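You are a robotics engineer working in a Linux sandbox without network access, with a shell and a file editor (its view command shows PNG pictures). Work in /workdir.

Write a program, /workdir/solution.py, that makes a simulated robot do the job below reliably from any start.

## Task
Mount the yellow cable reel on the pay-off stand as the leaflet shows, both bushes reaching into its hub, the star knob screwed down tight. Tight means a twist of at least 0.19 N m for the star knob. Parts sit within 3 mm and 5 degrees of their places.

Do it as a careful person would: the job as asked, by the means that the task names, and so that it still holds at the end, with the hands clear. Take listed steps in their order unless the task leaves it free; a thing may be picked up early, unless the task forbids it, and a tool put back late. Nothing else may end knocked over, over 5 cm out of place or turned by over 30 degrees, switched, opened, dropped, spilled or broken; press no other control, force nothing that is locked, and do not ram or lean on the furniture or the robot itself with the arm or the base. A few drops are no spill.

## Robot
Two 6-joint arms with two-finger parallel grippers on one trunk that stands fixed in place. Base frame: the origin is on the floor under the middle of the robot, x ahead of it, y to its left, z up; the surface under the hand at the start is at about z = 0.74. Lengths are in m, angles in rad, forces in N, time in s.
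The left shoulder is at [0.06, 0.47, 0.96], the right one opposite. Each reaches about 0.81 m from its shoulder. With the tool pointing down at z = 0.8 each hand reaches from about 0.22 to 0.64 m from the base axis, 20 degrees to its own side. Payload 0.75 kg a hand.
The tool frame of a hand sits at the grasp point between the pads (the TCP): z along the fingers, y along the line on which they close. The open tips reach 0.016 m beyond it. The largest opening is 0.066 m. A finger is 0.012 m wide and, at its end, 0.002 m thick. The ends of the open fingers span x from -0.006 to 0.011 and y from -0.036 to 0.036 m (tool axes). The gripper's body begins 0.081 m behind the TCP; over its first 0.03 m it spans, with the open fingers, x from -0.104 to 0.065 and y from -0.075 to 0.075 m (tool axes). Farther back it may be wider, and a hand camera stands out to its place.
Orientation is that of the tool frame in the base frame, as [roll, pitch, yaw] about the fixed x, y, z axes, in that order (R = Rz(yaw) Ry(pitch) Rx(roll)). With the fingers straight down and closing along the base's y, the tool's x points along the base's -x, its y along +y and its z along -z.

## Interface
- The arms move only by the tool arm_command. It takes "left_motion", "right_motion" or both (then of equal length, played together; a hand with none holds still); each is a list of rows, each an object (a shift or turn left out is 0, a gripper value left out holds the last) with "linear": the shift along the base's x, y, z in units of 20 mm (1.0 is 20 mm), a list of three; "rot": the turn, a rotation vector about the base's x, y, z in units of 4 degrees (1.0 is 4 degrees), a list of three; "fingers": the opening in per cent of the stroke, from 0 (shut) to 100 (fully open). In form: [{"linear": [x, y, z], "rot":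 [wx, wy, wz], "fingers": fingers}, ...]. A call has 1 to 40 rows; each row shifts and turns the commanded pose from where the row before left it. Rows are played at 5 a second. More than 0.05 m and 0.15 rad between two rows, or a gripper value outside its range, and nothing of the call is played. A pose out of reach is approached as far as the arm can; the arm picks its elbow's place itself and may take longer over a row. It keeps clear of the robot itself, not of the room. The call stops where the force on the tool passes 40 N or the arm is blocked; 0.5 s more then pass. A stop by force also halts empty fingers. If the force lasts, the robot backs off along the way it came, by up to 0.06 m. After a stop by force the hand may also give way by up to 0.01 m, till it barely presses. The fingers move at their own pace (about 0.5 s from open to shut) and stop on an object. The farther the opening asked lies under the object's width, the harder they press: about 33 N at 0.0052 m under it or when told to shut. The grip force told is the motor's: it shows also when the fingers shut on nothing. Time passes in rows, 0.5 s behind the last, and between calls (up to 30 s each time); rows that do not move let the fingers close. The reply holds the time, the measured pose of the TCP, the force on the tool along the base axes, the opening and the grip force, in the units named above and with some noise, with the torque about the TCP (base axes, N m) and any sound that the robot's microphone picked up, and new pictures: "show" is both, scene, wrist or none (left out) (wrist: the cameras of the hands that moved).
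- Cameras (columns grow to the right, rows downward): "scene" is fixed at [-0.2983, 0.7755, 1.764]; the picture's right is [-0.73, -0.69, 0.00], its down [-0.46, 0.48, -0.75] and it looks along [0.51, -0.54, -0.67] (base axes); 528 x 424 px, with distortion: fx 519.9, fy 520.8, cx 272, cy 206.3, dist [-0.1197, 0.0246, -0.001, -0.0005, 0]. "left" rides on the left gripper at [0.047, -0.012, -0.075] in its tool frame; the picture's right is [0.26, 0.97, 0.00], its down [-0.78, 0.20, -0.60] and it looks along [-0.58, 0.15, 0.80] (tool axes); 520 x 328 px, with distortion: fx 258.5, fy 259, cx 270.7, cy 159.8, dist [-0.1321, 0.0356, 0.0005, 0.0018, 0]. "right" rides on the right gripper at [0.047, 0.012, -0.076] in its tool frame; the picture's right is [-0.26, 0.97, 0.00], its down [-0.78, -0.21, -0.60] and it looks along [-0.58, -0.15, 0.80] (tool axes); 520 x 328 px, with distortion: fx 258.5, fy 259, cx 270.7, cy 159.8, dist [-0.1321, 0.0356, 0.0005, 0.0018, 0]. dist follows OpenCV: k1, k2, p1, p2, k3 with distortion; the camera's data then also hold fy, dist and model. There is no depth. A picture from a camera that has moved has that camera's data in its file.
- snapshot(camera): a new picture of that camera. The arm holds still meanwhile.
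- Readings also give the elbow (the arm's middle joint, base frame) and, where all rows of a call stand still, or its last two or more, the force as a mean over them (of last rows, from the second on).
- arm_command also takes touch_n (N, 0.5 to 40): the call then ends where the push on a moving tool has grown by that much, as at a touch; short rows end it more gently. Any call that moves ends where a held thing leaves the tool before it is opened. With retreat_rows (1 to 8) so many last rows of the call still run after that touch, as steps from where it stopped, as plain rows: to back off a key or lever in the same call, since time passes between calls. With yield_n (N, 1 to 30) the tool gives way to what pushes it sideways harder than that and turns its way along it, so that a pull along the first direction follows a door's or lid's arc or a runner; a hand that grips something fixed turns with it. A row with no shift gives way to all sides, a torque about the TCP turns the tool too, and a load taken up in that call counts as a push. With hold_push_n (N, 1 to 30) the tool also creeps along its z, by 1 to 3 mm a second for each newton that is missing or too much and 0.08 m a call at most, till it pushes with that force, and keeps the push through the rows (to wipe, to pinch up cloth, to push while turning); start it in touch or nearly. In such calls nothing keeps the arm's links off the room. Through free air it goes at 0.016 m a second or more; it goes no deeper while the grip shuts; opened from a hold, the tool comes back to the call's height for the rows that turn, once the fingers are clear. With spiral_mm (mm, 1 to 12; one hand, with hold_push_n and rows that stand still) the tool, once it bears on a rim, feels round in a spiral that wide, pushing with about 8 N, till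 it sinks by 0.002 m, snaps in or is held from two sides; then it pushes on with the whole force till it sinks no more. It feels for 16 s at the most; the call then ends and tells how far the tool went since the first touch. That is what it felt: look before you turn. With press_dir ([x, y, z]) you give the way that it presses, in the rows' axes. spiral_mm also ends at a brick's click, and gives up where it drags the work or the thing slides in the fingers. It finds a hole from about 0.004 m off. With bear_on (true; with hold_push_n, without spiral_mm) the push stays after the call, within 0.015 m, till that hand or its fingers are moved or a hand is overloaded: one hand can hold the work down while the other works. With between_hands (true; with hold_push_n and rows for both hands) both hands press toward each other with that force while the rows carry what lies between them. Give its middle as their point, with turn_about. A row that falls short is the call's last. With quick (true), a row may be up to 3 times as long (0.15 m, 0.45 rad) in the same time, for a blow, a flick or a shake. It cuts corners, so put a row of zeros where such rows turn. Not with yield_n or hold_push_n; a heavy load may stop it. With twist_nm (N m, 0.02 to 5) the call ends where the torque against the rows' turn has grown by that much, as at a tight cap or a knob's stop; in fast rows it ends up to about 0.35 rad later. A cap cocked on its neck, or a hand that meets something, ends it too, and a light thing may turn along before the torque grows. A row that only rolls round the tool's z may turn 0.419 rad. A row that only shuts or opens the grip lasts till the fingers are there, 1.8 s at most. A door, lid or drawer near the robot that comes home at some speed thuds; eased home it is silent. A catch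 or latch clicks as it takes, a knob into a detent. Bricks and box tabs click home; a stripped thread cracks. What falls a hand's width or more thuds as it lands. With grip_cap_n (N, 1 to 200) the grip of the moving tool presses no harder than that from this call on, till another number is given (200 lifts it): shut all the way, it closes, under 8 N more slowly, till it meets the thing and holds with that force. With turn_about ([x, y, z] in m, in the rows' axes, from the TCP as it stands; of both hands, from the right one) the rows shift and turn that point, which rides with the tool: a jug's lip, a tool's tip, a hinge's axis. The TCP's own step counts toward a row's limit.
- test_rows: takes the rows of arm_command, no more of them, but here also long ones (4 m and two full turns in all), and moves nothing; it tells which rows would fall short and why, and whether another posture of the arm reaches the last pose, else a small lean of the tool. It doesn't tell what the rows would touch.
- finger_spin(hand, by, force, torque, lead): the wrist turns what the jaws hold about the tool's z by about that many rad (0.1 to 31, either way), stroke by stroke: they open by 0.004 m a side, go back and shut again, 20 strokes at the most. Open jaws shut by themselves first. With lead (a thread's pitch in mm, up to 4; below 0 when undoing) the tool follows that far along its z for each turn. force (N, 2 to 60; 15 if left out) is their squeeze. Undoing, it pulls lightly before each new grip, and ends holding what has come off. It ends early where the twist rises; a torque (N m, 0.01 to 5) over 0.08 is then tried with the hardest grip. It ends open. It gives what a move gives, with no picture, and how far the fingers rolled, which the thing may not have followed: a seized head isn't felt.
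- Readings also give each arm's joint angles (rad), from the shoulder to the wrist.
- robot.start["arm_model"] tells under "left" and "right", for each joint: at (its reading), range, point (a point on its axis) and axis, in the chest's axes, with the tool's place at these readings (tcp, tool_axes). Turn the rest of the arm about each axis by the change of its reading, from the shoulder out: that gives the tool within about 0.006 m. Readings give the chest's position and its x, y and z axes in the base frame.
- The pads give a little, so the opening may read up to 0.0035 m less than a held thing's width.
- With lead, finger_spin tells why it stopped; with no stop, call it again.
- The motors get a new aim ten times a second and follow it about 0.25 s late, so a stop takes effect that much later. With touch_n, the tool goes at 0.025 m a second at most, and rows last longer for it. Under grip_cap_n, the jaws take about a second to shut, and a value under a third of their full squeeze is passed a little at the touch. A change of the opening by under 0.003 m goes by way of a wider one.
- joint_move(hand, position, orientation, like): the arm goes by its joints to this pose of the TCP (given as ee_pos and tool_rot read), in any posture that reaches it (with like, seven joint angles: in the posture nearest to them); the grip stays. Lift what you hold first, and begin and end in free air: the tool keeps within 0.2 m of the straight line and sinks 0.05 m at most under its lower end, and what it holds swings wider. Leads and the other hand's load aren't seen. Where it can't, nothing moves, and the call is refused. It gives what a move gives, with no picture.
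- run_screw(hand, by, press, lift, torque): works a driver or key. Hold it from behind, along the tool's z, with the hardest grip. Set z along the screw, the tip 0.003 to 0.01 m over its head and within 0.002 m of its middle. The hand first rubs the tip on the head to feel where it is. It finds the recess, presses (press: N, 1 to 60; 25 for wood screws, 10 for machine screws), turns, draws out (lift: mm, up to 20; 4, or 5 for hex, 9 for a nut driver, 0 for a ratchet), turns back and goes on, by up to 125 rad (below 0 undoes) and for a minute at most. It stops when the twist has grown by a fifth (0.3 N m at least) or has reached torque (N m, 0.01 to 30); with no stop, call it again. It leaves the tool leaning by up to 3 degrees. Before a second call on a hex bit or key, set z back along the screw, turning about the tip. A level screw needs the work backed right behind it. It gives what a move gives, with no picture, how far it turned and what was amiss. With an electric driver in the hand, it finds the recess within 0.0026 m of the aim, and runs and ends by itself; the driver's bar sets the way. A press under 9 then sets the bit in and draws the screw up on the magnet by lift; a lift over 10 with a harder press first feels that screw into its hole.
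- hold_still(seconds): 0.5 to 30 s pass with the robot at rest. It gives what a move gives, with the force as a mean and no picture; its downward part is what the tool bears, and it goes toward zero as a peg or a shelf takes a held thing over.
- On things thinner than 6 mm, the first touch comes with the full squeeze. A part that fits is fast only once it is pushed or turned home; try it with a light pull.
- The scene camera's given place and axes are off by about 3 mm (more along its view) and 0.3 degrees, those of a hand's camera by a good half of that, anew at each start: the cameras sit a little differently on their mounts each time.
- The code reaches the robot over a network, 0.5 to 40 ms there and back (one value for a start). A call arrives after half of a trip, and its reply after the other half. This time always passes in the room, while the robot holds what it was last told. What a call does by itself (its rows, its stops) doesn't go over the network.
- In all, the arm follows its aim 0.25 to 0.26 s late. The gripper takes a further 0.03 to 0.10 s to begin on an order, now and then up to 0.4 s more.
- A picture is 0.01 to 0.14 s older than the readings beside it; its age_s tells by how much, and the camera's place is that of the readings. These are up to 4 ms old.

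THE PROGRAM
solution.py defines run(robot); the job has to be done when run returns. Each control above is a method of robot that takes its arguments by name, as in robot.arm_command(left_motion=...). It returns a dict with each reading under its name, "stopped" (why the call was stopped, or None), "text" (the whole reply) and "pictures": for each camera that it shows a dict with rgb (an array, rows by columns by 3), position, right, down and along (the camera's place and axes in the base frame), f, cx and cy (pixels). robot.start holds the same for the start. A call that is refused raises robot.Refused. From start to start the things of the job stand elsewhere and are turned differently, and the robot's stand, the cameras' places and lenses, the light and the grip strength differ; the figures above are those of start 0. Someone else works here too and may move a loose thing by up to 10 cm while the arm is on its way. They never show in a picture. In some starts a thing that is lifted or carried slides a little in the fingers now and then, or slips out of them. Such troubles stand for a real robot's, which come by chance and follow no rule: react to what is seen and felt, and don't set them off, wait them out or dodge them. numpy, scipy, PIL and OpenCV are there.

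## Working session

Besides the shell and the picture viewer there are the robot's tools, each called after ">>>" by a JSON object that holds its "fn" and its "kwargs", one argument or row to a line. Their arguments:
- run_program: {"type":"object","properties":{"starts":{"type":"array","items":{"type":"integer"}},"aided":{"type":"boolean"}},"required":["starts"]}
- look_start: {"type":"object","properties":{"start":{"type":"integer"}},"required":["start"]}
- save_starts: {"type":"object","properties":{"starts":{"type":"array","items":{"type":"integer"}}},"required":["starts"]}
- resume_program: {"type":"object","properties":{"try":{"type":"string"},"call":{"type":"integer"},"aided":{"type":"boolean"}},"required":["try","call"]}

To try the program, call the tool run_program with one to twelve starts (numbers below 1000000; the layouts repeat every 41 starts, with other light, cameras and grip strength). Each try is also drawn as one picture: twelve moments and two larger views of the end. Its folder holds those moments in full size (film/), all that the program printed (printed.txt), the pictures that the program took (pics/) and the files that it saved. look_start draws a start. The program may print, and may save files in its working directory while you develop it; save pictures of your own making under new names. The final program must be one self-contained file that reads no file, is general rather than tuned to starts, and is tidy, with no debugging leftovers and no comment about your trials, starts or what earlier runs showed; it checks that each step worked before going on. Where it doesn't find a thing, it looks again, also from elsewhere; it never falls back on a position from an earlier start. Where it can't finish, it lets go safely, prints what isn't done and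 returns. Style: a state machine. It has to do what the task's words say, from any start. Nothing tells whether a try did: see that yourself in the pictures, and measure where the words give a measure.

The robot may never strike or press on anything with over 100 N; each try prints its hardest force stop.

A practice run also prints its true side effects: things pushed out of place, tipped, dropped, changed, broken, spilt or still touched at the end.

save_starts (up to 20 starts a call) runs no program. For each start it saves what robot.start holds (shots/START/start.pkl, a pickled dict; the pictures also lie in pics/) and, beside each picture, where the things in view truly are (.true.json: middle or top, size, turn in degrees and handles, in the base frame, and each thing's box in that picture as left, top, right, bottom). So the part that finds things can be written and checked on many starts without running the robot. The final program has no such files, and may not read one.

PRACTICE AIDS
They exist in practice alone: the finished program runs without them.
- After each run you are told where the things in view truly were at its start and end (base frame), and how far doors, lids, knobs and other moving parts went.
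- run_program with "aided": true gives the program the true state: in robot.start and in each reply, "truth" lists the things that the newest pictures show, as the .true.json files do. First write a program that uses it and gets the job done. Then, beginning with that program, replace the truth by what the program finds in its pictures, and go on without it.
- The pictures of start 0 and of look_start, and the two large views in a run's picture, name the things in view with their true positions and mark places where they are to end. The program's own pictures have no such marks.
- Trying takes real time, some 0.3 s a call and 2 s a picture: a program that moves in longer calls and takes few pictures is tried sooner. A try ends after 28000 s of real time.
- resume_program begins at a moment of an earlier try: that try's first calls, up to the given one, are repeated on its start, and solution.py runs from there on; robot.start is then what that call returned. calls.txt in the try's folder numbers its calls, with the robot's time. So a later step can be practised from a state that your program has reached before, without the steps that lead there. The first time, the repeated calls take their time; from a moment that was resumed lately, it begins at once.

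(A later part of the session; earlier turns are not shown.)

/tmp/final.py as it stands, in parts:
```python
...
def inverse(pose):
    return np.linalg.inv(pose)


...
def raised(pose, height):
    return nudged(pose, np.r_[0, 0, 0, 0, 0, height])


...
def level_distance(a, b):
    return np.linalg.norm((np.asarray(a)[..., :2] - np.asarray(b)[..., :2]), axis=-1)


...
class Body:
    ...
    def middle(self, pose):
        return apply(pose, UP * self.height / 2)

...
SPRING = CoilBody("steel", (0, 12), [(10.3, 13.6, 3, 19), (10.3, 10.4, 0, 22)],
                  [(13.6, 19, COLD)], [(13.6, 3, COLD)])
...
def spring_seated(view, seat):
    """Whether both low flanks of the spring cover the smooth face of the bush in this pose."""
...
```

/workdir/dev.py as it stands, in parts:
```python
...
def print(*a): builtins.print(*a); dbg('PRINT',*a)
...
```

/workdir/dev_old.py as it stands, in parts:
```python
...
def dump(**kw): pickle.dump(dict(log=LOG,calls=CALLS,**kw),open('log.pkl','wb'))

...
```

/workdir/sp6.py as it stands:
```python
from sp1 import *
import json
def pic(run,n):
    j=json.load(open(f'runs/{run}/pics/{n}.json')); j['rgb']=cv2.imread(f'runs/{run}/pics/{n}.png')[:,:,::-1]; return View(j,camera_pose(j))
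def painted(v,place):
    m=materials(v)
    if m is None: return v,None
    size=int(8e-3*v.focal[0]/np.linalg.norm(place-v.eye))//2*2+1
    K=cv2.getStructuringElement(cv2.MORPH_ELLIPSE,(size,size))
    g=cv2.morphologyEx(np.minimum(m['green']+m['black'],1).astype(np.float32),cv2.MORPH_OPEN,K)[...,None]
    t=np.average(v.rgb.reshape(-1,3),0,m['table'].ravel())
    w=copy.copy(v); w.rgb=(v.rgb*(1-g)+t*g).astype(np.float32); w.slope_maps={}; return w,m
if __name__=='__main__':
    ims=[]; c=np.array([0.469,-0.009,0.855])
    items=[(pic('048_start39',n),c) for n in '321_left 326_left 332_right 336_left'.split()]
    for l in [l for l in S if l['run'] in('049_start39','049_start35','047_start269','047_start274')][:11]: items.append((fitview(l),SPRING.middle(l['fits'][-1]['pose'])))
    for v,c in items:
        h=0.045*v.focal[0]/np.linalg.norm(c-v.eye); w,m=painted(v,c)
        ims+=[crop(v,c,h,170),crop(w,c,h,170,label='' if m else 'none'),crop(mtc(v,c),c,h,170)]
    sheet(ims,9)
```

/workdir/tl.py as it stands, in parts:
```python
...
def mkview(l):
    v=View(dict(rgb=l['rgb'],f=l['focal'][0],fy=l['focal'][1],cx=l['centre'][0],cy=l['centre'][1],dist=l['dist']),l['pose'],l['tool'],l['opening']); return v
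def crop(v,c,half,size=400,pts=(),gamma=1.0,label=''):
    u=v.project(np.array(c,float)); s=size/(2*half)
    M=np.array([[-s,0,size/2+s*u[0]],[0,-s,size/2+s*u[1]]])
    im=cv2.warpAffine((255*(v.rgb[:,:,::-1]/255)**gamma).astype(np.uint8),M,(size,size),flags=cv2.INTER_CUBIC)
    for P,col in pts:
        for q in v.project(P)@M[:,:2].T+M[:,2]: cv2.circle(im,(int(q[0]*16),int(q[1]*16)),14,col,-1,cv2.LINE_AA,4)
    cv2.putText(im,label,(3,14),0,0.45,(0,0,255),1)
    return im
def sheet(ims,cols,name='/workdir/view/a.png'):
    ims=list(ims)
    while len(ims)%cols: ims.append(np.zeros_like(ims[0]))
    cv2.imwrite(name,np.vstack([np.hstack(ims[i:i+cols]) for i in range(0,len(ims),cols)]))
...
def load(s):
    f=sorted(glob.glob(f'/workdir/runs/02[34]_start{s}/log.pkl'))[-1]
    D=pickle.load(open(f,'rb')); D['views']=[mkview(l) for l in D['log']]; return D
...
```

```bash
cd /workdir; awk '/TEST error/{n++} n==3{print}' runs/050_start39/dbg.txt | tail -32 | cut -c1-200; cat v.py tl.py | head -80
```

```text
264 t368 THREAD_SPRING
    268 held at [  0.6   1.2 150.3] F [ 0.3 -0.3  5.9] off [0. 0. 0.]
    269 held at [  2.2   2.8 150.1] F [-4.5 -4.9 13.6] off [0. 0. 0.]
    274 held at [  0.4   0.4 141. ] F [0.8 0.4 2.5] off [5.3 6.  0. ]
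    275 held at [  1.5   0.2 135.2] F [-7.1 -8.1  0.9] off [5.3 6.  0. ]
    276 held at [ -5.6  -6.8 120.9] F [ 6.3  6.7 -1.9] off [5.3 6.  0. ]
    280 held at [ -0.1  -0.9 115.1] F [0.1 0.6 1.9] off [7.9 8.8 0. ]
TEST ok, offset 11.8
TEST true [0.485, 0.0, 0.868] t4 y12.0 true [0.497, 0.02, 0.843] t180 y-71.0
   [285] {'heard': 'thud'}
PRINT Trouble: TEST DROP.
285 t397 RECOVER
TEST lies ([0.282, -0.057, 0.751], 180, 180.0) foot [0.498 0.021 0.74 ]
    297 SPACE spring n3 s0.83 t4 at[ 0.283 -0.055  0.753] 1s true [0.282, -0.057, 0.751] t180 y180.0
TEST examine True
297 t414 SEARCH
    307 SPACE spring n3 s0.86 t6 at[ 0.283 -0.055  0.753] 1s true [0.282, -0.057, 0.751] t180 y180.0
307 t432 CHOOSE
    plan spring left lean 30 turn -20 cost 5.5 at [ 0.283 -0.055  0.74 ] stop None
307 t432 APPROACH
    311 approach spring s0.84 n56 d[ 0.1 -1.6 -0.6] r[-0.  -0.1 -0. ] at[-214.8  -76.6   -0.6] tilt0.1 true [0.282, -0.057, 0.751] t180 y180.0
311 t443 PICK
    315 grip w26.7 F [-1.9  3.7  2. ]
    317 look_in_hand spring s0.99 n43 d[ 0.6 -3.  -1.1] r[-4.5  1.4 -0.3] at[-214.3  -77.9   24.4] tilt4.2 true [0.282, -0.056, 0.777] t179 y180.0
317 t450 CARRY
PRINT Trouble: TEST DROP.
324 t458 RECOVER
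327 t461 CHECK
    330 watch stand s1.00 n73 d[-1.5 -1.9  1.4] r[-0. -0.  0.] at[ 0.2  0.8 -0.3] tilt0.0 
330 t467 JUDGE
PRINT The spring is mounted.
end t467 [('reel', [0.497, 0.021, 0.812], 0), ('bush', [0.497, 0.02, 0.843], 180), ('spring', [0.462, 0.03, 0.855], 118), ('knob', [0.479, -0.294, 0.752], 0), ('leaflet', [0.724, 0.126, 0.873], 0)]
from tl import *
def L(run):
    D=pickle.load(open(f'/workdir/runs/{run}/log.pkl','rb'))
    for l in D['log']: l['rgb']=cv2.imdecode(l['png'],1)
    return D
def at(D,c): return [l for l in D['log'] if l['call']==c][0]
def outl(v,b,pose):
    p,_,_=b.outline(apply(inverse(pose),v.eye)); return apply(pose,p)
def fitview(l,k=-1):
    v=mkview(l)
    if l['fits']: v.pose=l['fits'][k]['cam']; v.tool=l['fits'][k]['tool']
    return v
import pickle,glob,time,sys
exec(''.join(open(f).read() for f in sorted(glob.glob('/workdir/src/[1-6]*.py'))))
np.set_printoptions(linewidth=200,suppress=True)
def mkview(l):
    v=View(dict(rgb=l['rgb'],f=l['focal'][0],fy=l['focal'][1],cx=l['centre'][0],cy=l['centre'][1],dist=l['dist']),l['pose'],l['tool'],l['opening']); return v
def crop(v,c,half,size=400,pts=(),gamma=1.0,label=''):
    u=v.project(np.array(c,float)); s=size/(2*half)
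    M=np.array([[-s,0,size/2+s*u[0]],[0,-s,size/2+s*u[1]]])
    im=cv2.warpAffine((255*(v.rgb[:,:,::-1]/255)**gamma).astype(np.uint8),M,(size,size),flags=cv2.INTER_CUBIC)
    for P,col in pts:
        for q in v.project(P)@M[:,:2].T+M[:,2]: cv2.circle(im,(int(q[0]*16),int(q[1]*16)),14,col,-1,cv2.LINE_AA,4)
    cv2.putText(im,label,(3,14),0,0.45,(0,0,255),1)
    return im
def sheet(ims,cols,name='/workdir/view/a.png'):
    ims=list(ims)
    while len(ims)%cols: ims.append(np.zeros_like(ims[0]))
    cv2.imwrite(name,np.vstack([np.hstack(ims[i:i+cols]) for i in range(0,len(ims),cols)]))
import os
def load(s):
    f=sorted(glob.glob(f'/workdir/runs/02[34]_start{s}/log.pkl'))[-1]
    D=pickle.load(open(f,'rb')); D['views']=[mkview(l) for l in D['log']]; return D
def bgr(v): return v.rgb[:,:,::-1].astype(np.uint8)
BODY=dict(disc=DISC,lower=NECK_UP_BUSH,upper=NECK_DOWN_BUSH,reel=REEL,spring=SPRING,knob=KNOB)
def truths(D):
    T={}
    for t in D['truth']:
        n=t['name'].split()[-1]
        if n=='bush': n='lower' if t['tilt']<90 else 'upper'
        T[n]=np.array(t['centre'])
    return T
def see(v,n,g,reach=.02):
    b=BODY[n]; p=search(v,b,g,reach); p=search(v,b,p,.003)
    return align(v,b,p,[.3*DEG]*2+[.1 if b.symmetry else 1e-4]+[.003,.003,.0015],(2,1.5,1.5))
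for b,m,f in ((DISC,'cork',(11,26)),(NECK_UP_BUSH,'white',(11,23)),(NECK_DOWN_BUSH,'white',(11,23)),(REEL,'black',(0,78)),(SPRING,'steel',(0,12)),(KNOB,'red',(7,20))):
    if not hasattr(b,'material'): b.material,b.face=m,np.array(f)*MM
def final_views(s):
    D=load(s)
    class Rb: start=pickle.load(open(f'/workdir/shots/{s}/start.pkl','rb'))
    A={}
    for h,e,m in zip(('left','right'),D['errors'],D['mount']):
        a=A[h]=Arm(Rb,h); a.errors=e; a.mount_shift=m
    V=[]
    for v,l in zip(D['views'],D['log']):
        if 'joints' in l:
            a=A[l['side']]; v.pose=a.camera_at(l['joints'],a.errors); v.tool=a.tool_at(l['joints'],a.errors); v.tag=l['tag']; V.append(v)
    D['arms']=A
    return D,V
```

```bash
cd /workdir; cat sp1.py | head -30; echo ------; cat sp5.py; echo ------; cat sp7.py; echo -----; cat sp0.py
```

```text
from v import *
import copy
S=pickle.load(open('springs.pkl','rb'))
for l in S: l['rgb']=cv2.imdecode(l['png'],1)
AP=[l for l in S if l['fits'][-1]['who']=='approach']; IH=[l for l in S if l['fits'][-1]['who']=='look_in_hand']
def mtc(v,place,k=1.3):
    size=int(k*4.5e-3*v.focal[0]/np.linalg.norm(place-v.eye))//2*2+3
    K=cv2.getStructuringElement(cv2.MORPH_ELLIPSE,(size,size))
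    g=np.log(cv2.GaussianBlur(v.rgb.mean(2),(0,0),0.6)+12)
    op=lambda a:cv2.morphologyEx(a,cv2.MORPH_OPEN,K); cl=lambda a:cv2.morphologyEx(a,cv2.MORPH_CLOSE,K)
    t=np.maximum(op(cl(g))-cl(op(g)),0)
    w=copy.copy(v); w.rgb=np.dstack([255*t/(t+0.4)]*3).astype(np.float32); w.slope_maps={}; return w
if __name__=='__main__':
    ims=[]
    for l in AP[-12:]+IH[-12:]:
        v=fitview(l); p=l['fits'][-1]['pose']; c=SPRING.middle(p); h=0.03*v.focal[0]/np.linalg.norm(c-v.eye)
        P=[(outl(v,SPRING,p),(0,0,255))]
        ims+= [crop(v,c,h,190,label=l['run'][4:]),crop(mtc(v,c),c,h,190,P)]
    sheet(ims,8)
------
from sp1 import *
OFF=eval(os.environ.get('OFF','(2.4,.4,-1.8)')); EXPR=compile(os.environ.get('EXPR','np.tanh(4*(wire-np.maximum(top,gap)))'),'e','eval')
TURNS=np.linspace(0,4.5,109)
WIRE=heading(2*np.pi*TURNS)*12.15*MM+UP*(1+4.45*TURNS[:,None])*MM
def fit_coil(view,guess,spread,W=60):
    light=np.log(cv2.GaussianBlur(view.rgb.mean(2),(0,0),0.6)+12)
    def contrast(pose,shifts):
        sight=apply(inverse(pose),view.eye)-WIRE
        chord=-2*(WIRE*sight)[:,:2].sum(1)/(sight*sight)[:,:2].sum(1)
        points=apply(pose,WIRE[(chord<0)|(WIRE[:,2]+chord*sight[:,2]>21*MM)])
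        points=points[view.shows(points,0.0)]
        if len(points)<10: return np.zeros(len(shifts))
        top,wire,gap=(cv2.remap(light,view.project(points+pose[:3,2]*o*MM+shifts[:,None]).astype(np.float32),None,cv2.INTER_LINEAR) for o in OFF)
        return eval(EXPR).mean(1)
    def best(pose,yaws,shifts):
        found=[]
        for yaw in yaws*DEG:
            turned=pose@upright([0,0,0],yaw)
            c=contrast(turned,shifts)
            merit=c-(((pose[:3,3]+shifts-guess[:3,3])/spread)**2).sum(1)/(2*W)
            k=merit.argmax(); found.append((merit[k],c[k],nudged(turned,np.r_[0,0,0,shifts[k]])))
        return max(found,key=lambda f:f[0])
    sight=(view.eye-guess[:3,3])/spread
    plane=np.linalg.svd(sight[None])[2][1:]*spread
    ticks=np.linspace(-2.5,2.5,int(5*spread.max()/(1.2*MM))+1)
    shifts=np.stack(np.meshgrid(ticks,ticks),-1).reshape(-1,2)@plane
    pose=best(guess,np.arange(0,360,30),shifts)[2]
    ticks=np.arange(-3,4)*0.5*MM
    cube=np.stack(np.meshgrid(ticks,ticks,ticks),-1).reshape(-1,3)
    for _ in range(3): _,c,pose=best(pose,np.arange(-45,46,15),cube)
    return Fit(pose,support=c)
def local(v,d):
    s=v.tool[:3,1]; r=np.cross(s,UP); r/=np.linalg.norm(r); return np.array([d@r,d@s,d[2]])*1e3
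def st(n,a):
    a=np.array(a); print(n,'med',np.median(a,0).round(2),'sd',a.std(0).round(2),'min',a.min(0).round(2),'max',a.max(0).round(2))
if __name__=='__main__':
    rng=np.random.default_rng(0); rows=[];rows2=[];rows3=[];rows4=[];last=None
    t=time.time()
    for l in S:
        v=fitview(l); f0=max(l['fits'],key=lambda f:f['support']); g=l['fits'][0]['guess']
        if f0['who']=='approach':
            f=fit_coil(v,nudged(g,np.r_[0,0,0,rng.uniform(-8,8,2)*MM,0]),np.array([9,9,1.5])*MM); d=local(v,f.position-f0['pose'][:3,3])
            if f0['support']>.5: rows.append([*d,f.support]); last=f.position-f0['pose'][:3,3]
            if f0['support']<.5 or np.abs(d).max()>3: print('AP',l['run'],l['call'],'old %.2f new %.2f'%(f0['support'],f.support),d.round(1))
        elif l['state']=='pick':
            g2=nudged(g,np.r_[0,0,0,last]); f=fit_coil(v,g2,np.array([3,3,3])*MM); d=local(v,f.position-g2[:3,3]); rows2.append([*d,f.support]); rows3.append(local(v,f0['pose'][:3,3]-g[:3,3]))
            if np.abs(d).max()>3.5: print('IH',l['run'],l['call'],'old %.2f new %.2f'%(f0['support'],f.support),d.round(1),rows3[-1].round(1))
            e=rng.normal(0,3*MM,3); f2=fit_coil(v,nudged(f.pose,np.r_[0,0,0,e]),np.array([3,3,3])*MM); rows4.append(local(v,f2.position-f.position))
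    st('approach new-old',rows); st('hand-approach new',rows2); st('hand-approach old',rows3); st('after 3mm',rows4); print(time.time()-t)
------
import os; os.environ['EXPR']='np.tanh(4*(wire-gap))'; os.environ['OFF']='(2,.6,-1.8)'
from sp5 import *
from sp6 import pic
if not os.path.exists('spref.pkl'):
    REF=[]
    for l in AP:
        v=fitview(l); g=l['fits'][0]['guess']; f=locate(v,SPRING,g,12*MM); h=fit_coil(v,nudged(g,np.r_[0,0,0,(f.pose-g)[:2,3],0]),np.array([3 if l['run']=='049_start39' else 1.2]*2+[1.0])*MM)
        REF.append((g,f.pose,f.support,h.pose,h.support))
    pickle.dump(REF,open('spref.pkl','wb'))
REF=pickle.load(open('spref.pkl','rb'))
def steel(v,place,a,k,sat=.4):
    r,g,b=cv2.split(np.log(cv2.GaussianBlur(v.rgb,(0,0),0.6)+12))
    size=int(k*MM*v.focal[0]/np.linalg.norm(place-v.eye))//2*2+3
    K=cv2.getStructuringElement(cv2.MORPH_ELLIPSE,(size,size))
    op=lambda a:cv2.morphologyEx(a,cv2.MORPH_OPEN,K); cl=lambda a:cv2.morphologyEx(a,cv2.MORPH_CLOSE,K)
    t=np.maximum(op(cl(g))-cl(op(g)),0)
    s=b-np.maximum(r,g)+a*np.minimum(t/sat,1)
    w=copy.copy(v); w.rgb=np.dstack([128-50*s,128+0*s,128+50*s]).astype(np.float32); w.slope_maps={}; return w
NEW=CoilBody("steel", (0, 12), [(0, 13.6, 3, 19), (10.3, 10.4, 0, 22)],[], [(13.6, 19, COLD),(13.6, 3, COLD)])
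if __name__=='__main__':
  for a,k,sat,body in eval(sys.argv[1]):
    rows=[];neg=[];hard=[]
    for l,(g,old,so,ref,sr) in zip(AP,REF):
        if l['run']=='035_start15' and l['call']>230: continue
        v=fitview(l); w=v if a is None else steel(v,g[:3,3],a,k,sat); f=locate(w,body,g,22*MM)
        if sr<.15: neg.append(round(f.support,2)); continue
        rows.append([*local(v,f.position-ref[:3,3]),f.support])
        if l['run']=='049_start39' and l['call']<260: hard.append(np.round(rows[-1],1))
    st(str((a,k,sat,body is NEW)),rows); print('   neg',neg,'hard',*hard,flush=True)
-----
from v import *
out=[]
for d in sorted(glob.glob('runs/0[2-4]*')):
    if not os.path.exists(d+'/log.pkl') or d<'runs/025': continue
    try: D=pickle.load(open(d+'/log.pkl','rb'))
    except Exception: continue
    for l in D['log']:
        if 'fits' in l and any(f['n']=='spring' for f in l['fits']):
            l['run']=d[5:]; out.append(l)
pickle.dump(out,open('springs.pkl','wb'))
import collections
print(collections.Counter([f['who'] for l in out for f in l['fits'][-1:]]))
```

```bash
cd /workdir; cat src/60_plan.py
```

```text
# ---------------------------------------------------------------- the parts and the room round them

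FINGER_TIP, PAD_MIDDLE, PAD_EDGE = 16 * MM, 3.7 * MM, 8.4 * MM
# The gripper's rail, motor and two camera housings: lowest and highest corners in the tool frame.
HAND_BOXES = np.array([[(-35, -75, -111), (35, 75, -81)], [(-35, -35, -200), (40, 35, -111)],
                       [(-108, -26, -145), (-35, 26, -98)], [(30, -32, -100), (66, 32, -62)]]) * MM
# The platform that carries the arms.
PLATFORM_FRONT, PLATFORM_TOP = 0.185, 0.82


# How a body is gripped, in mm: how far behind their tips the fingers meet it, their lowest corner
# above its underside, their opening on it, and how wide they come.
HOLDS = {DISC: (4, 2.5, 54, 66), NECK_UP_BUSH: (6, 11.5, 27, 46), NECK_DOWN_BUSH: (6, 12, 51, 66),
         REEL: (10, 46, 37, 52), SPRING: (8, 6, 26.5, 46), KNOB: (8, 9, 45.5, 64), HUB_UP_KNOB: (6, 16.3, 29, 46)}
# A body that seems to tilt by less than this stands level.
LEVEL = 8 * DEG


class Part:
    """A part, with the height of its underside when mounted (mm) and its bodies: right way up, then upside down."""

    def __init__(self, name, seat, *bodies):
        self.name, self.seat, self.bodies = name, seat * MM, bodies
        self.mounted = False
        # From when it is lifted until it is set down or seen again, it may tumble.
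        self.lifted = False
        self.lie(bodies[0], None)

    def lie(self, body, pose):
        self.body, self.pose = body, pose
        self.depth, self.low, self.width, self.opening = np.array(HOLDS[body]) * MM

    @property
    def upside_down(self):
        return self.body is not self.bodies[0]

    def grasp(self, place, yaw, lean, pad=PAD_MIDDLE):
        """The tool's pose that grips the part when it stands level with its underside at this place."""
        axes = tool_axes(yaw, lean)
        position = place - axes @ [pad, 0, FINGER_TIP - self.depth]
        low = self.low + (6 * MM * ramp(lean, 35 * DEG, 45 * DEG) if self.body is REEL else 0)
        corner = PAD_EDGE if lean >= 0 else 2 * PAD_MIDDLE - PAD_EDGE
        position[2] = place[2] + low - (axes @ [corner, 0, FINGER_TIP])[2]
        return make_pose(position, axes)

    def grasp_in(self, pose, yaw, lean):
        """The grasp on the part in this pose; it tips with the part."""
        if tilt_of(pose) < LEVEL:
            return self.grasp(apply(pose, UP * self.low) - UP * self.low, yaw, lean)
        return tipping_of(pose) @ self.grasp(np.zeros(3), yaw, lean)

    def backed_off(self, grasp):
        """The pose behind a grasp from which the hand's camera sees the whole part."""
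        return grasp @ make_pose([0, 0, -35 * MM - 0.45 * self.body.radius])


def make_parts():
    """The parts in the leaflet's order."""
    return [Part("cork disc", 20, DISC), Part("lower bush", 29, NECK_UP_BUSH, NECK_DOWN_BUSH),
            Part("reel", 39, REEL), Part("upper bush", 91, NECK_DOWN_BUSH, NECK_UP_BUSH),
            Part("spring", 115, SPRING), Part("star knob", 138, KNOB, HUB_UP_KNOB)]


def box_surface(low, high, spacing=12 * MM):
    ticks = [np.linspace(a, b, int((b - a) / spacing) + 2) for a, b in zip(low, high)]
    grid = np.stack(np.meshgrid(*ticks), -1).reshape(-1, 3)
    return grid[np.any(np.isclose(grid, low) | np.isclose(grid, high), 1)]


HAND_BODY = np.vstack([box_surface(*box) for box in HAND_BOXES])


def finger_points(opening):
    """Points on both fingers in the tool frame."""
    points = []
    for back in np.array([0, 4, 8, 14, 22, 32, 44, 56, 70, 82, 94]) * MM:
        taper = min(back, 62 * MM)
        for x in np.linspace(-1 * MM - 0.36 * taper, PAD_EDGE + 0.43 * taper, 3):
            for y in (opening / 2, opening / 2 + 2.8 * MM + 0.43 * back):
                points += [(x, y, FINGER_TIP - back), (x, -y, FINGER_TIP - back)]
    return np.array(points)


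class Room:
    """What stands on the table, as far as it is known."""

    def __init__(self, calibration, parts):
        self.calibration, self.parts = calibration, parts
        self.leaflet, self.table_top = None, None
        # Places where putting a part down did not work.
        self.barred = []

    @property
    def stand(self):
        return self.calibration.stand

    @property
    def foot(self):
        return self.stand[:3, 3]

    def on_spindle(self, pose):
        return level_distance(pose[:3, 3], self.foot) < 12 * MM

    def distance(self, points, spare=None):
        """How far points are from the robot's platform and all on the table but the spared part."""
        gaps = [outside(points[..., 0] - PLATFORM_FRONT, points[..., 2] - PLATFORM_TOP)]
        if self.stand is not None:
            x, y, z = np.moveaxis(apply(inverse(self.stand), points), -1, 0)
            gaps += [outside(np.abs(x) - Stand.half, np.abs(y) - Stand.half, z - Stand.plate),
                     outside(np.hypot(x, y) - 30 * MM, z - Stand.collar),
                     outside(np.hypot(x, y) - 8 * MM, z - Stand.top)]
        for part in self.parts:
            if part.pose is not None and part is not spare:
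                top = part.pose[2, 3] + part.body.height
                gaps.append(outside(level_distance(points, part.pose[:3, 3]) - part.body.radius,
                                    points[..., 2] - top))
        if self.leaflet is not None:
            gaps.append(Leaflet.distance(apply(inverse(self.leaflet), points)))
        return np.min(gaps, 0)

    def clearance(self, arm, tool, opening, spare=None):
        """The gap round the fingers, the hand and the forearm; the last two get more room."""
        body, fingers = apply(tool, HAND_BODY), apply(tool, finger_points(opening))
        wrist = apply(tool, WRIST)
        forearm = np.linspace(wrist, (wrist + arm.chain.shoulder + 0.1 * UP) / 2, 12)
        return min(self.distance(body, spare).min() - 4 * MM, body[:, 2].min() - TABLE_Z - 4 * MM,
                   self.distance(forearm, spare).min() - 40 * MM, self.distance(fingers, spare).min())

    def take_in(self, views, sought):
        """Find those of the sought parts that stand level in these pictures; returns them."""
        for view in views:
            view.place()
        chart = Map(views)
        if self.leaflet is None:
            self.leaflet = chart.leaflet()
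        self.table_top = chart.table_top() | (False if self.table_top is None else self.table_top)
        cells = level_grid(MAP_X, MAP_Y, 5 * MM)
        free = self.table_top & (level_distance(cells, self.foot) > 40 * MM)
        if self.leaflet is not None:
            free &= Leaflet.distance(apply(inverse(self.leaflet), cells)) > 5 * MM
        found, loose = [], [part for part in self.parts if not part.mounted]
        for part in sorted(loose, key=lambda part: (part in sought, -part.body.radius)):
            pose = self.pick_out(chart, views, part.body, free) if part in sought else part.pose
            if pose is not None:
                part.pose = pose
                found += [part] * (part in sought)
                free &= level_distance(cells, pose[:3, 3]) > part.body.radius + 8 * MM
        return found

    def pick_out(self, chart, views, body, free):
        """The pose of a body whose colour and outline both show, or None."""
        rivals = [part.body for part in self.parts if part.body.material == body.material]
        for score, spot in chart.spots(body, free):
            if score < 0.25:
                break
            if np.abs(apply(inverse(self.stand), spot[:3, 3])[:2]).max() < Stand.half - 0.5 * body.radius:
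                spot = raised(spot, Stand.plate)
            fits = {rival: confirm(views, rival, spot) for rival in rivals}
            pose, support = fits[body]
            # The plain outline of a bush with its neck down also fits one with its neck up fairly well.
            winner = max(rivals, key=lambda rival: fits[rival][1] - 0.12 * (rival is NECK_DOWN_BUSH))
            if support > 0.6 and winner is body:
                return upright([*pose[:2, 3], spot[2, 3]], yaw_of(pose))
        return None

    def likely_places(self, views, part):
        """Where a part's colour shows, on the table, the mounted reel or the spindle; the clearest first."""
        def clear(floor):
            return self.distance(level_grid(MAP_X, MAP_Y, floor + 15 * MM), part) > 3 * MM

        off_axis = level_distance(level_grid(MAP_X, MAP_Y, 0.0), self.foot)
        floors = {0.0: self.table_top & clear(0.0), Stand.shoulder: off_axis < 8 * MM}
        for top in [other.seat + REEL.height for other in self.parts if other.mounted and other.body is REEL]:
            floors[top] = (off_axis < REEL.radius + 10 * MM) & clear(top)
        spots = [spot for floor, free in floors.items()
                 for spot in Map(views, floor).spots(part.body, free, alone=False)]
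        return [part.body.middle(spot) for score, spot in sorted(spots, key=lambda found: -found[0]) if score > 0.2]

    def make_out(self, views, part, place):
        """Find how a part lies that has its middle near this place; tells whether it is there."""
        fits = {body: fit_in_space(views, body, place) for body in (part.bodies if part.lifted else [part.body])}
        body = max(fits, key=lambda body: fits[body][1] + 0.02 * (body is part.bodies[0]))
        pose, support = fits[body]
        if support < 0.55:
            return False
        if tilt_of(pose) < (3 * LEVEL if body is SPRING else LEVEL):
            pose = upright(body.middle(pose) - UP * body.height / 2, yaw_of(pose))
        for floor in (0.0, Stand.plate):
            if abs(body.lowest(pose) - floor) < 4 * MM:
                pose = raised(pose, floor - body.lowest(pose))
        part.lie(body, pose)
        part.lifted = False
        return True


# ---------------------------------------------------------------- planning

# The height at which things pass over the spindle.
CARRY = Stand.top + 26 * MM
FLANGE_OPENING = 43 * MM
LEANS = np.arange(0, 46, 5) * DEG
# The hand's lean on a part that it turns over, and the tilt at which it leaves it; the best first.
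TURNS_OVER = np.array([(-48, 108), (55, 105), (-48, 105), (50, 100), (-45, 100), (45, 95)]) * DEG
# Least elbow bend at the spindle and elsewhere, least gap round the hand, and the greatest radius
# at which the shoulder lifts the reel with an upright hand: first with ease, then at the limit.
Margins = namedtuple("Margins", "spindle_bend bend gap lift")
MARGINS = [Margins(48 * DEG, 36 * DEG, 3 * MM, 0.53), Margins(38 * DEG, 24 * DEG, 0.5 * MM, 0.55)]
Grip = namedtuple("Grip", "cost arm lean yaw")
# A part, its grip and, if it has to be put down for another grip, the pose and yaw for that.
Plan = namedtuple("Plan", "part grip stop stop_yaw")


def best_grip(room, arm, part, pose, lean, margins, taking=True):
    """The best grip at this lean for taking the part in this pose, or for leaving it there, or None."""
    place = pose[:3, 3]
    tipped = tilt_of(pose) > LEVEL
    if arm.radius(place) > 0.61 + 0.2 * (tipped or abs(np.sin(lean))):
        return None
    bearing = arm.bearing(place)
    turns = np.arange(-120, 121, 10) * DEG
    if taking and part.body is KNOB:
        turns = knob_grip_turn(pose, bearing) + np.arange(-4, 5) * 30 * DEG
    if taking and part.body is REEL and not room.on_spindle(pose):
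        turns = turns[arm.radius(place) < margins.lift + 0.1 * np.sin(lean) * np.cos(turns)]
    options = []
    for turn in turns:
        tool = part.grasp_in(pose, bearing + turn, lean)
        slant, roll = np.pi - tilt_of(tool), np.arcsin(min(abs(tool[2, 1]), 1.0))
        if slant > 62 * DEG or roll > 20 * DEG:
            continue
        if tipped and apply(tool, finger_points(part.opening))[:, 2].min() < TABLE_Z + 1 * MM:
            continue
        gap = min(room.clearance(arm, spot, part.opening, part) for spot in (tool, part.backed_off(tool)))
        if gap > margins.gap:
            cost = 30 * MM / min(gap, 15 * MM) + abs(turn) / (40 * DEG) + (slant + 2 * roll) / (10 * DEG)
            options.append((cost, turn, tool))
    for cost, turn, tool in sorted(options, key=lambda option: option[0]):
        ways = (tool, part.backed_off(tool), raised(tool, max(TABLE_Z + CARRY - place[2], 0)))
        if all(arm.reaches(way, margins.bend) for way in ways):
            return Grip(cost, arm, lean, bearing + turn)
    return None


def knob_grip_turn(pose, yaw):
    """The least turn from this yaw at which the fingers lie flat on the knob's lobes."""
    return wrapped(spin_of(pose) + 15 * DEG - yaw, 30 * DEG)


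def cheapest(grips, count=3):
    """The cheapest of the first few grips that exist, or None."""
    return min(islice(filter(None, grips), count), key=lambda grip: grip.cost, default=None)


def mounting_grip(room, arm, part, pose, margins):
    """The best grip with which this arm can take the part and bring it onto the spindle."""
    def reaches_spindle(lean):
        tools = [part.grasp(room.foot + UP * height, arm.bearing(room.foot), lean)
                 for height in (CARRY, max(part.seat, 50 * MM))]
        return all(arm.reaches(tool, margins.spindle_bend) for tool in tools)

    return cheapest(best_grip(room, arm, part, pose, lean, margins) for lean in LEANS if reaches_spindle(lean))


def free_places(room, part, arms, play=0.0):
    """Poses on the table where the part has room, with this play, and these arms have it handy; the best first."""
    edge = cv2.distanceTransform(np.pad(room.table_top, 1).astype(np.uint8), cv2.DIST_L2, 5)[1:-1, 1:-1]
    edge = edge * CELL - 2 * play
    places = level_grid(MAP_X, MAP_Y, 0.0)[::6, ::6][edge[::6, ::6] > max(0.45 * part.body.radius, 30 * MM)]
    gap = room.distance(places, part) - part.body.radius - play
    for place in room.barred:
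        gap[level_distance(places, place) < 30 * MM] = 0
    cost = sum((np.abs(arm.radius(places) - 0.45) / 0.15) ** 2 for arm in arms) + 40 * MM / np.clip(gap, MM, 0.05)
    return [upright(places[k]) for k in np.argsort(cost) if gap[k] > 8 * MM][:36]


def direct_plan(room, arms, part, margins):
    """The plan by which one arm takes the part and mounts it, or None."""
    if tilt_of(part.pose) > 35 * DEG:
        return None
    grip = cheapest(mounting_grip(room, arm, part, part.pose, margins) for arm in arms)
    return grip and Plan(part, grip, None, None)


def relay_plan(room, arms, part, margins):
    """The plan by which the part is first put down where it can be taken better, or None."""
    taker = min(arms, key=lambda arm: arm.radius(room.foot))
    leans = LEANS if tilt_of(part.pose) < LEVEL else np.r_[LEANS, -LEANS[1:]]
    for giver in sorted(arms, key=lambda arm: arm.radius(part.pose[:3, 3])):
        takes = list(filter(None, (best_grip(room, giver, part, part.pose, lean, margins) for lean in leans)))
        for place in free_places(room, part, (giver, taker)) if takes else ():
            for take in sorted(takes, key=lambda grip: grip.cost):
                put = best_grip(room, giver, part, place, take.lean, margins, taking=False)
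                if put and mounting_grip(room, taker, part, place, margins):
                    return Plan(part, take, place, put.yaw)
                if put:
                    break
    return None


def turning_plan(room, arms, part, margins):
    """The plan by which a part that lies upside down is tipped over its rim, or None."""
    def leaving(arm, place, yaw, lean, tilt):
        pose = make_pose(place[:3, 3], rotation(heading(yaw + np.pi / 2) * np.sign(lean) * tilt))
        pose = raised(pose, -part.body.lowest(pose))
        return pose, best_grip(room, arm, part, pose, lean, margins, taking=False)

    for (lean, tilt), arm in product(TURNS_OVER, arms):
        take = best_grip(room, arm, part, part.pose, lean, margins)
        places = free_places(room, part, [arm], play=30 * MM)[::3] if take else []
        for place, turn in product(places, np.array([90, -90, 60, -60, 30, -30, 0]) * DEG):
            yaw = arm.bearing(place[:3, 3]) + turn
            stop, put = leaving(arm, place, yaw, lean, tilt)
            # Should it stay on its rim, the hand has to get at it from the other side.
            if put and leaving(arm, place, yaw, -np.sign(lean) * 45 * DEG, 90 * DEG)[1]:
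                return Plan(part, take, stop, put.yaw)
    return None


def shut_in(room, arms, reel):
    """The loose parts that no hand could take with ease once the reel is on the stand."""
    now, reel.pose = reel.pose, raised(room.stand, reel.seat)
    parts = [part for part in room.parts if not part.mounted and part is not reel and part.pose is not None
             and not any(best_grip(room, arm, part, part.pose, lean, MARGINS[0]) for lean in LEANS for arm in arms)]
    reel.pose = now
    return parts


def make_plan(room, arms, part):
    """How to go on with the part that is next; a part that it would shut in is moved first."""
    early = shut_in(room, arms, part) if part.body is REEL and not room.on_spindle(part.pose) else []
    tries = [(relay_plan, other, margins) for other in early for margins in MARGINS]
    if part.upside_down:
        tries += [(kind, part, margins) for kind in (turning_plan, relay_plan) for margins in MARGINS]
    else:
        tries += [(kind, part, margins) for margins in MARGINS for kind in (direct_plan, relay_plan)]
    for kind, subject, margins in tries:
        plan = kind(room, arms, subject, margins)
        if plan:
            return plan
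    raise Trouble(f"no hand can take the {part.name} where it lies")


def holding(held, pose, yaw):
    """The tool's pose, heading for yaw, that holds a part with the place and the axis of this pose."""
    closing = held[1, :3]
    return tipping_of(pose) @ upright([0, 0, 0], yaw + np.arctan2(closing[0], closing[1])) @ inverse(held)


def viewpoint(arm, target, distance, turn, lean):
    """A tool pose, leaning no less than asked, that shows the target between the fingers."""
    for more in LEANS:
        axes = tool_axes(arm.bearing(target) + turn, lean + more)
        position = target - axes @ (np.array([-0.45, 0, 0.89]) * distance + [0.047, 0, -0.075])
        position[2] = max(position[2], TABLE_Z + CARRY + 20 * MM)
        if arm.reaches(make_pose(position, axes)):
            return make_pose(position, axes)
    return None


def swing(arm, start, goal, inward, speed):
    """Poses from start to goal round the arm's shoulder, drawn this far inward on the way."""
    def polar(pose):
        bearing = arm.bearing(pose[:3, 3])
        turn = wrapped(yaw_of(pose) + np.pi - bearing)
        lean = rotation(-UP * (bearing + turn)) @ pose[:3, :3]
        return np.array([bearing, arm.radius(pose[:3, 3]), pose[2, 3], turn]), lean

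    (first, first_lean), (last, last_lean) = polar(start), polar(goal)
    change, tilt = last - first, rotation_vector(last_lean @ first_lean.T)
    length = np.linalg.norm(change[:3] * [max(first[1], last[1]), 1, 1]) + inward
    count = int(max(length / (speed * ROW_TIME), np.hypot(change[0] + change[3], np.linalg.norm(tilt)) / PATH_TURN))
    path = []
    for share in np.linspace(0, 1, count + 2)[1:]:
        bearing, radius, height, turn = first + share * change
        position = arm.chain.shoulder + heading(bearing) * (radius - inward * np.sin(np.pi * share))
        axes = rotation(UP * (bearing + turn)) @ rotation(tilt * share) @ first_lean
        path.append(make_pose([*position[:2], height], axes))
    return path


def travel(room, arm, goal, part=None, held=None, speed=0.2):
    """Go up, across above everything, and down to the goal; an empty hand opens on the way."""
    def lifted(tool):
        underside = tool[2, 3] - 22 * MM if part is None else (tool @ held)[2, 3]
        return raised(tool, max(TABLE_Z + CARRY - underside, 0))

    def gap(path):
        gaps = [room.clearance(arm, tool, FULL_OPENING, part) for tool in path]
        if part is not None:
            rim = ring(part.body.radius, 0.0, 16)[0]
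            gaps += [room.distance(apply(tool @ held, rim), part).min() for tool in path]
        return min(*gaps, 10 * MM)

    if lifted(arm.pose)[2, 3] > arm.pose[2, 3] + 5 * MM:
        arm.rise(lifted(arm.pose), 0.12)
    if part is None and arm.opening < FULL_OPENING - 2 * MM:
        arm.grip(FULL_OPENING)
    step = step_between(arm.pose, lifted(goal))
    if np.linalg.norm(step[3:]) > 5 * MM or np.linalg.norm(step[:3]) > 2 * DEG:
        ways = [swing(arm, arm.pose, lifted(goal), inward, speed) for inward in (0, 0.05, 0.1, 0.15)]
        arm.follow(max(ways, key=gap))
    if goal[2, 3] < lifted(goal)[2, 3] - 5 * MM:
        arm.move(goal, 0.12)


def plan_flange_grasp(room, arms, reel):
    """An arm and its grasp across the mounted reel's upper flange, one finger in the reel's well."""
    options = product(LEANS, np.arange(-60, 61, 15) * DEG, (1, -1), arms)
    for lean, turn, side, arm in sorted(options, key=lambda option: 4 * option[0] + abs(option[1])):
        yaw = arm.bearing(room.foot) + turn
        axes = tool_axes(yaw, lean)
        place = room.foot + heading(yaw + side * np.pi / 2) * 64 * MM + UP * (reel.seat + reel.body.height - 7 * MM)
        grasp = make_pose(place - axes @ [PAD_MIDDLE, 0, FINGER_TIP], axes)
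        if (arm.reaches(grasp, 44 * DEG) and arm.reaches(raised(grasp, 0.09))
                and room.clearance(arm, grasp, FLANGE_OPENING, reel) > 0.5 * MM):
            return arm, grasp
    raise Trouble("no hand can take the reel by its flange")


Strokes = namedtuple("Strokes", "arm lean half")


def knob_grasp(knob, strokes, centre, turn):
    """The grasp on the knob at a turn from the arm's bearing; an upright hand rolls on its axis."""
    yaw = strokes.arm.bearing(centre) + turn
    return knob.grasp(centre, yaw, strokes.lean, PAD_MIDDLE if strokes.lean else 0.0)


def plan_strokes(room, arms, knob):
    """The arm, its lean and its stroke to either side for turning the knob: wide and upright."""
    options = [Strokes(arm, lean, half * DEG) for arm in sorted(arms, key=lambda arm: arm.radius(room.foot))
               for lean in LEANS for half in (120, 90, 75, 60, 45, 30)]
    for strokes in sorted(options, key=lambda strokes: 240 * DEG / strokes.half + strokes.lean / (10 * DEG)):
        tools = [knob_grasp(knob, strokes, room.foot + UP * (knob.seat + 5 * MM), turn)
                 for turn in np.linspace(-strokes.half, strokes.half, 9)]
        if all(strokes.arm.reaches(tool, 36 * DEG) and room.clearance(strokes.arm, tool, FULL_OPENING, knob) > 2 * MM
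               for tool in tools):
            return strokes
    raise Trouble("no hand can turn the star knob")
```

```bash
cd /workdir; export MALLOC_TRIM_THRESHOLD_=1000000000 MALLOC_MMAP_THRESHOLD_=1000000000
cat > sc0.py <<'E'
from v import *
out=[]
for d in sorted(glob.glob('runs/0[2-5]*')):
    if not os.path.exists(d+'/log.pkl') or d<'runs/025': continue
    try: D=pickle.load(open(d+'/log.pkl','rb'))
    except Exception: continue
    if 'check' not in D: continue
    ck=sorted(k for k in D['check'] if k[1]=='check')
    for l in D['log']:
        if l.get('state')!='check' or not l['fits']: continue
        c=[k for k in ck if k[0]<=l['call']]
        if not c: continue
        c=D['check'][c[-1]]
        if sum(bool(m) for _,m in c['parts'])!=4: continue
        t=[t for t in l['truth'] if 'spring' in t['name']]
        f=l['fits'][-1]
        if f['who']!='watch': continue
        l['run']=d[5:]; l['stand']=c['stand']; l['cam']=c['stand']@inverse(f['pose'])@f['cam']; l['spring']=t[0] if t else None
        l['seated']=bool(t) and abs(t[0]['centre'][2]-.866)<.003 and level_distance(np.array(t[0]['centre']),c['stand'][:3,3])<.012
        out.append(l)
pickle.dump(out,open('spchk.pkl','wb'))
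print(len(out),sum(l['seated'] for l in out))
for l in out:
    if not l['seated']: print(l['run'],l['call'],l['spring'] and (l['spring']['centre'],l['spring']['tilt']),l['stand'][:2,3].round(3),len(l['truth']))
E
time python sc0.py
```

```text
83 76
050_start290 253 ([0.529, -0.152, 0.858], 90) [ 0.545 -0.076] 6
050_start290 256 ([0.529, -0.152, 0.858], 90) [ 0.545 -0.076] 7
050_start296 267 ([0.383, 0.087, 0.855], 68) [0.398 0.121] 7
050_start296 270 ([0.383, 0.087, 0.855], 68) [0.398 0.121] 7
050_start311 356 ([0.36, 0.02, 0.855], 119) [0.392 0.022] 7
050_start311 359 ([0.36, 0.02, 0.855], 119) [0.392 0.022] 6
050_start39 330 ([0.462, 0.03, 0.855], 118) [0.498 0.021] 7
real	0m2.843s
user	0m1.121s
sys	0m1.024s
```

```bash
cd /workdir; export MALLOC_TRIM_THRESHOLD_=1000000000 MALLOC_MMAP_THRESHOLD_=1000000000
cat > sc1.py <<'E'
from v import *
C=pickle.load(open('spchk.pkl','rb'))
for l in C: l['rgb']=cv2.imdecode(l['png'],1)
def cv(l):
    v=mkview(l); v.pose=l['cam']; return v
if __name__=='__main__':
    ims=[]
    for l in [l for l in C if not l['seated']]+[l for l in C if l['seated']][::7]:
        v=cv(l); seat=raised(l['stand'],.115); c=SPRING.middle(seat)
        ims.append(crop(v,c,0.045*v.focal[0]/np.linalg.norm(c-v.eye),260,label=l['run']+' %d'%spring_seated(v,seat)))
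    sheet(ims,6)
E
python sc1.py
```

```text
(no output)
```

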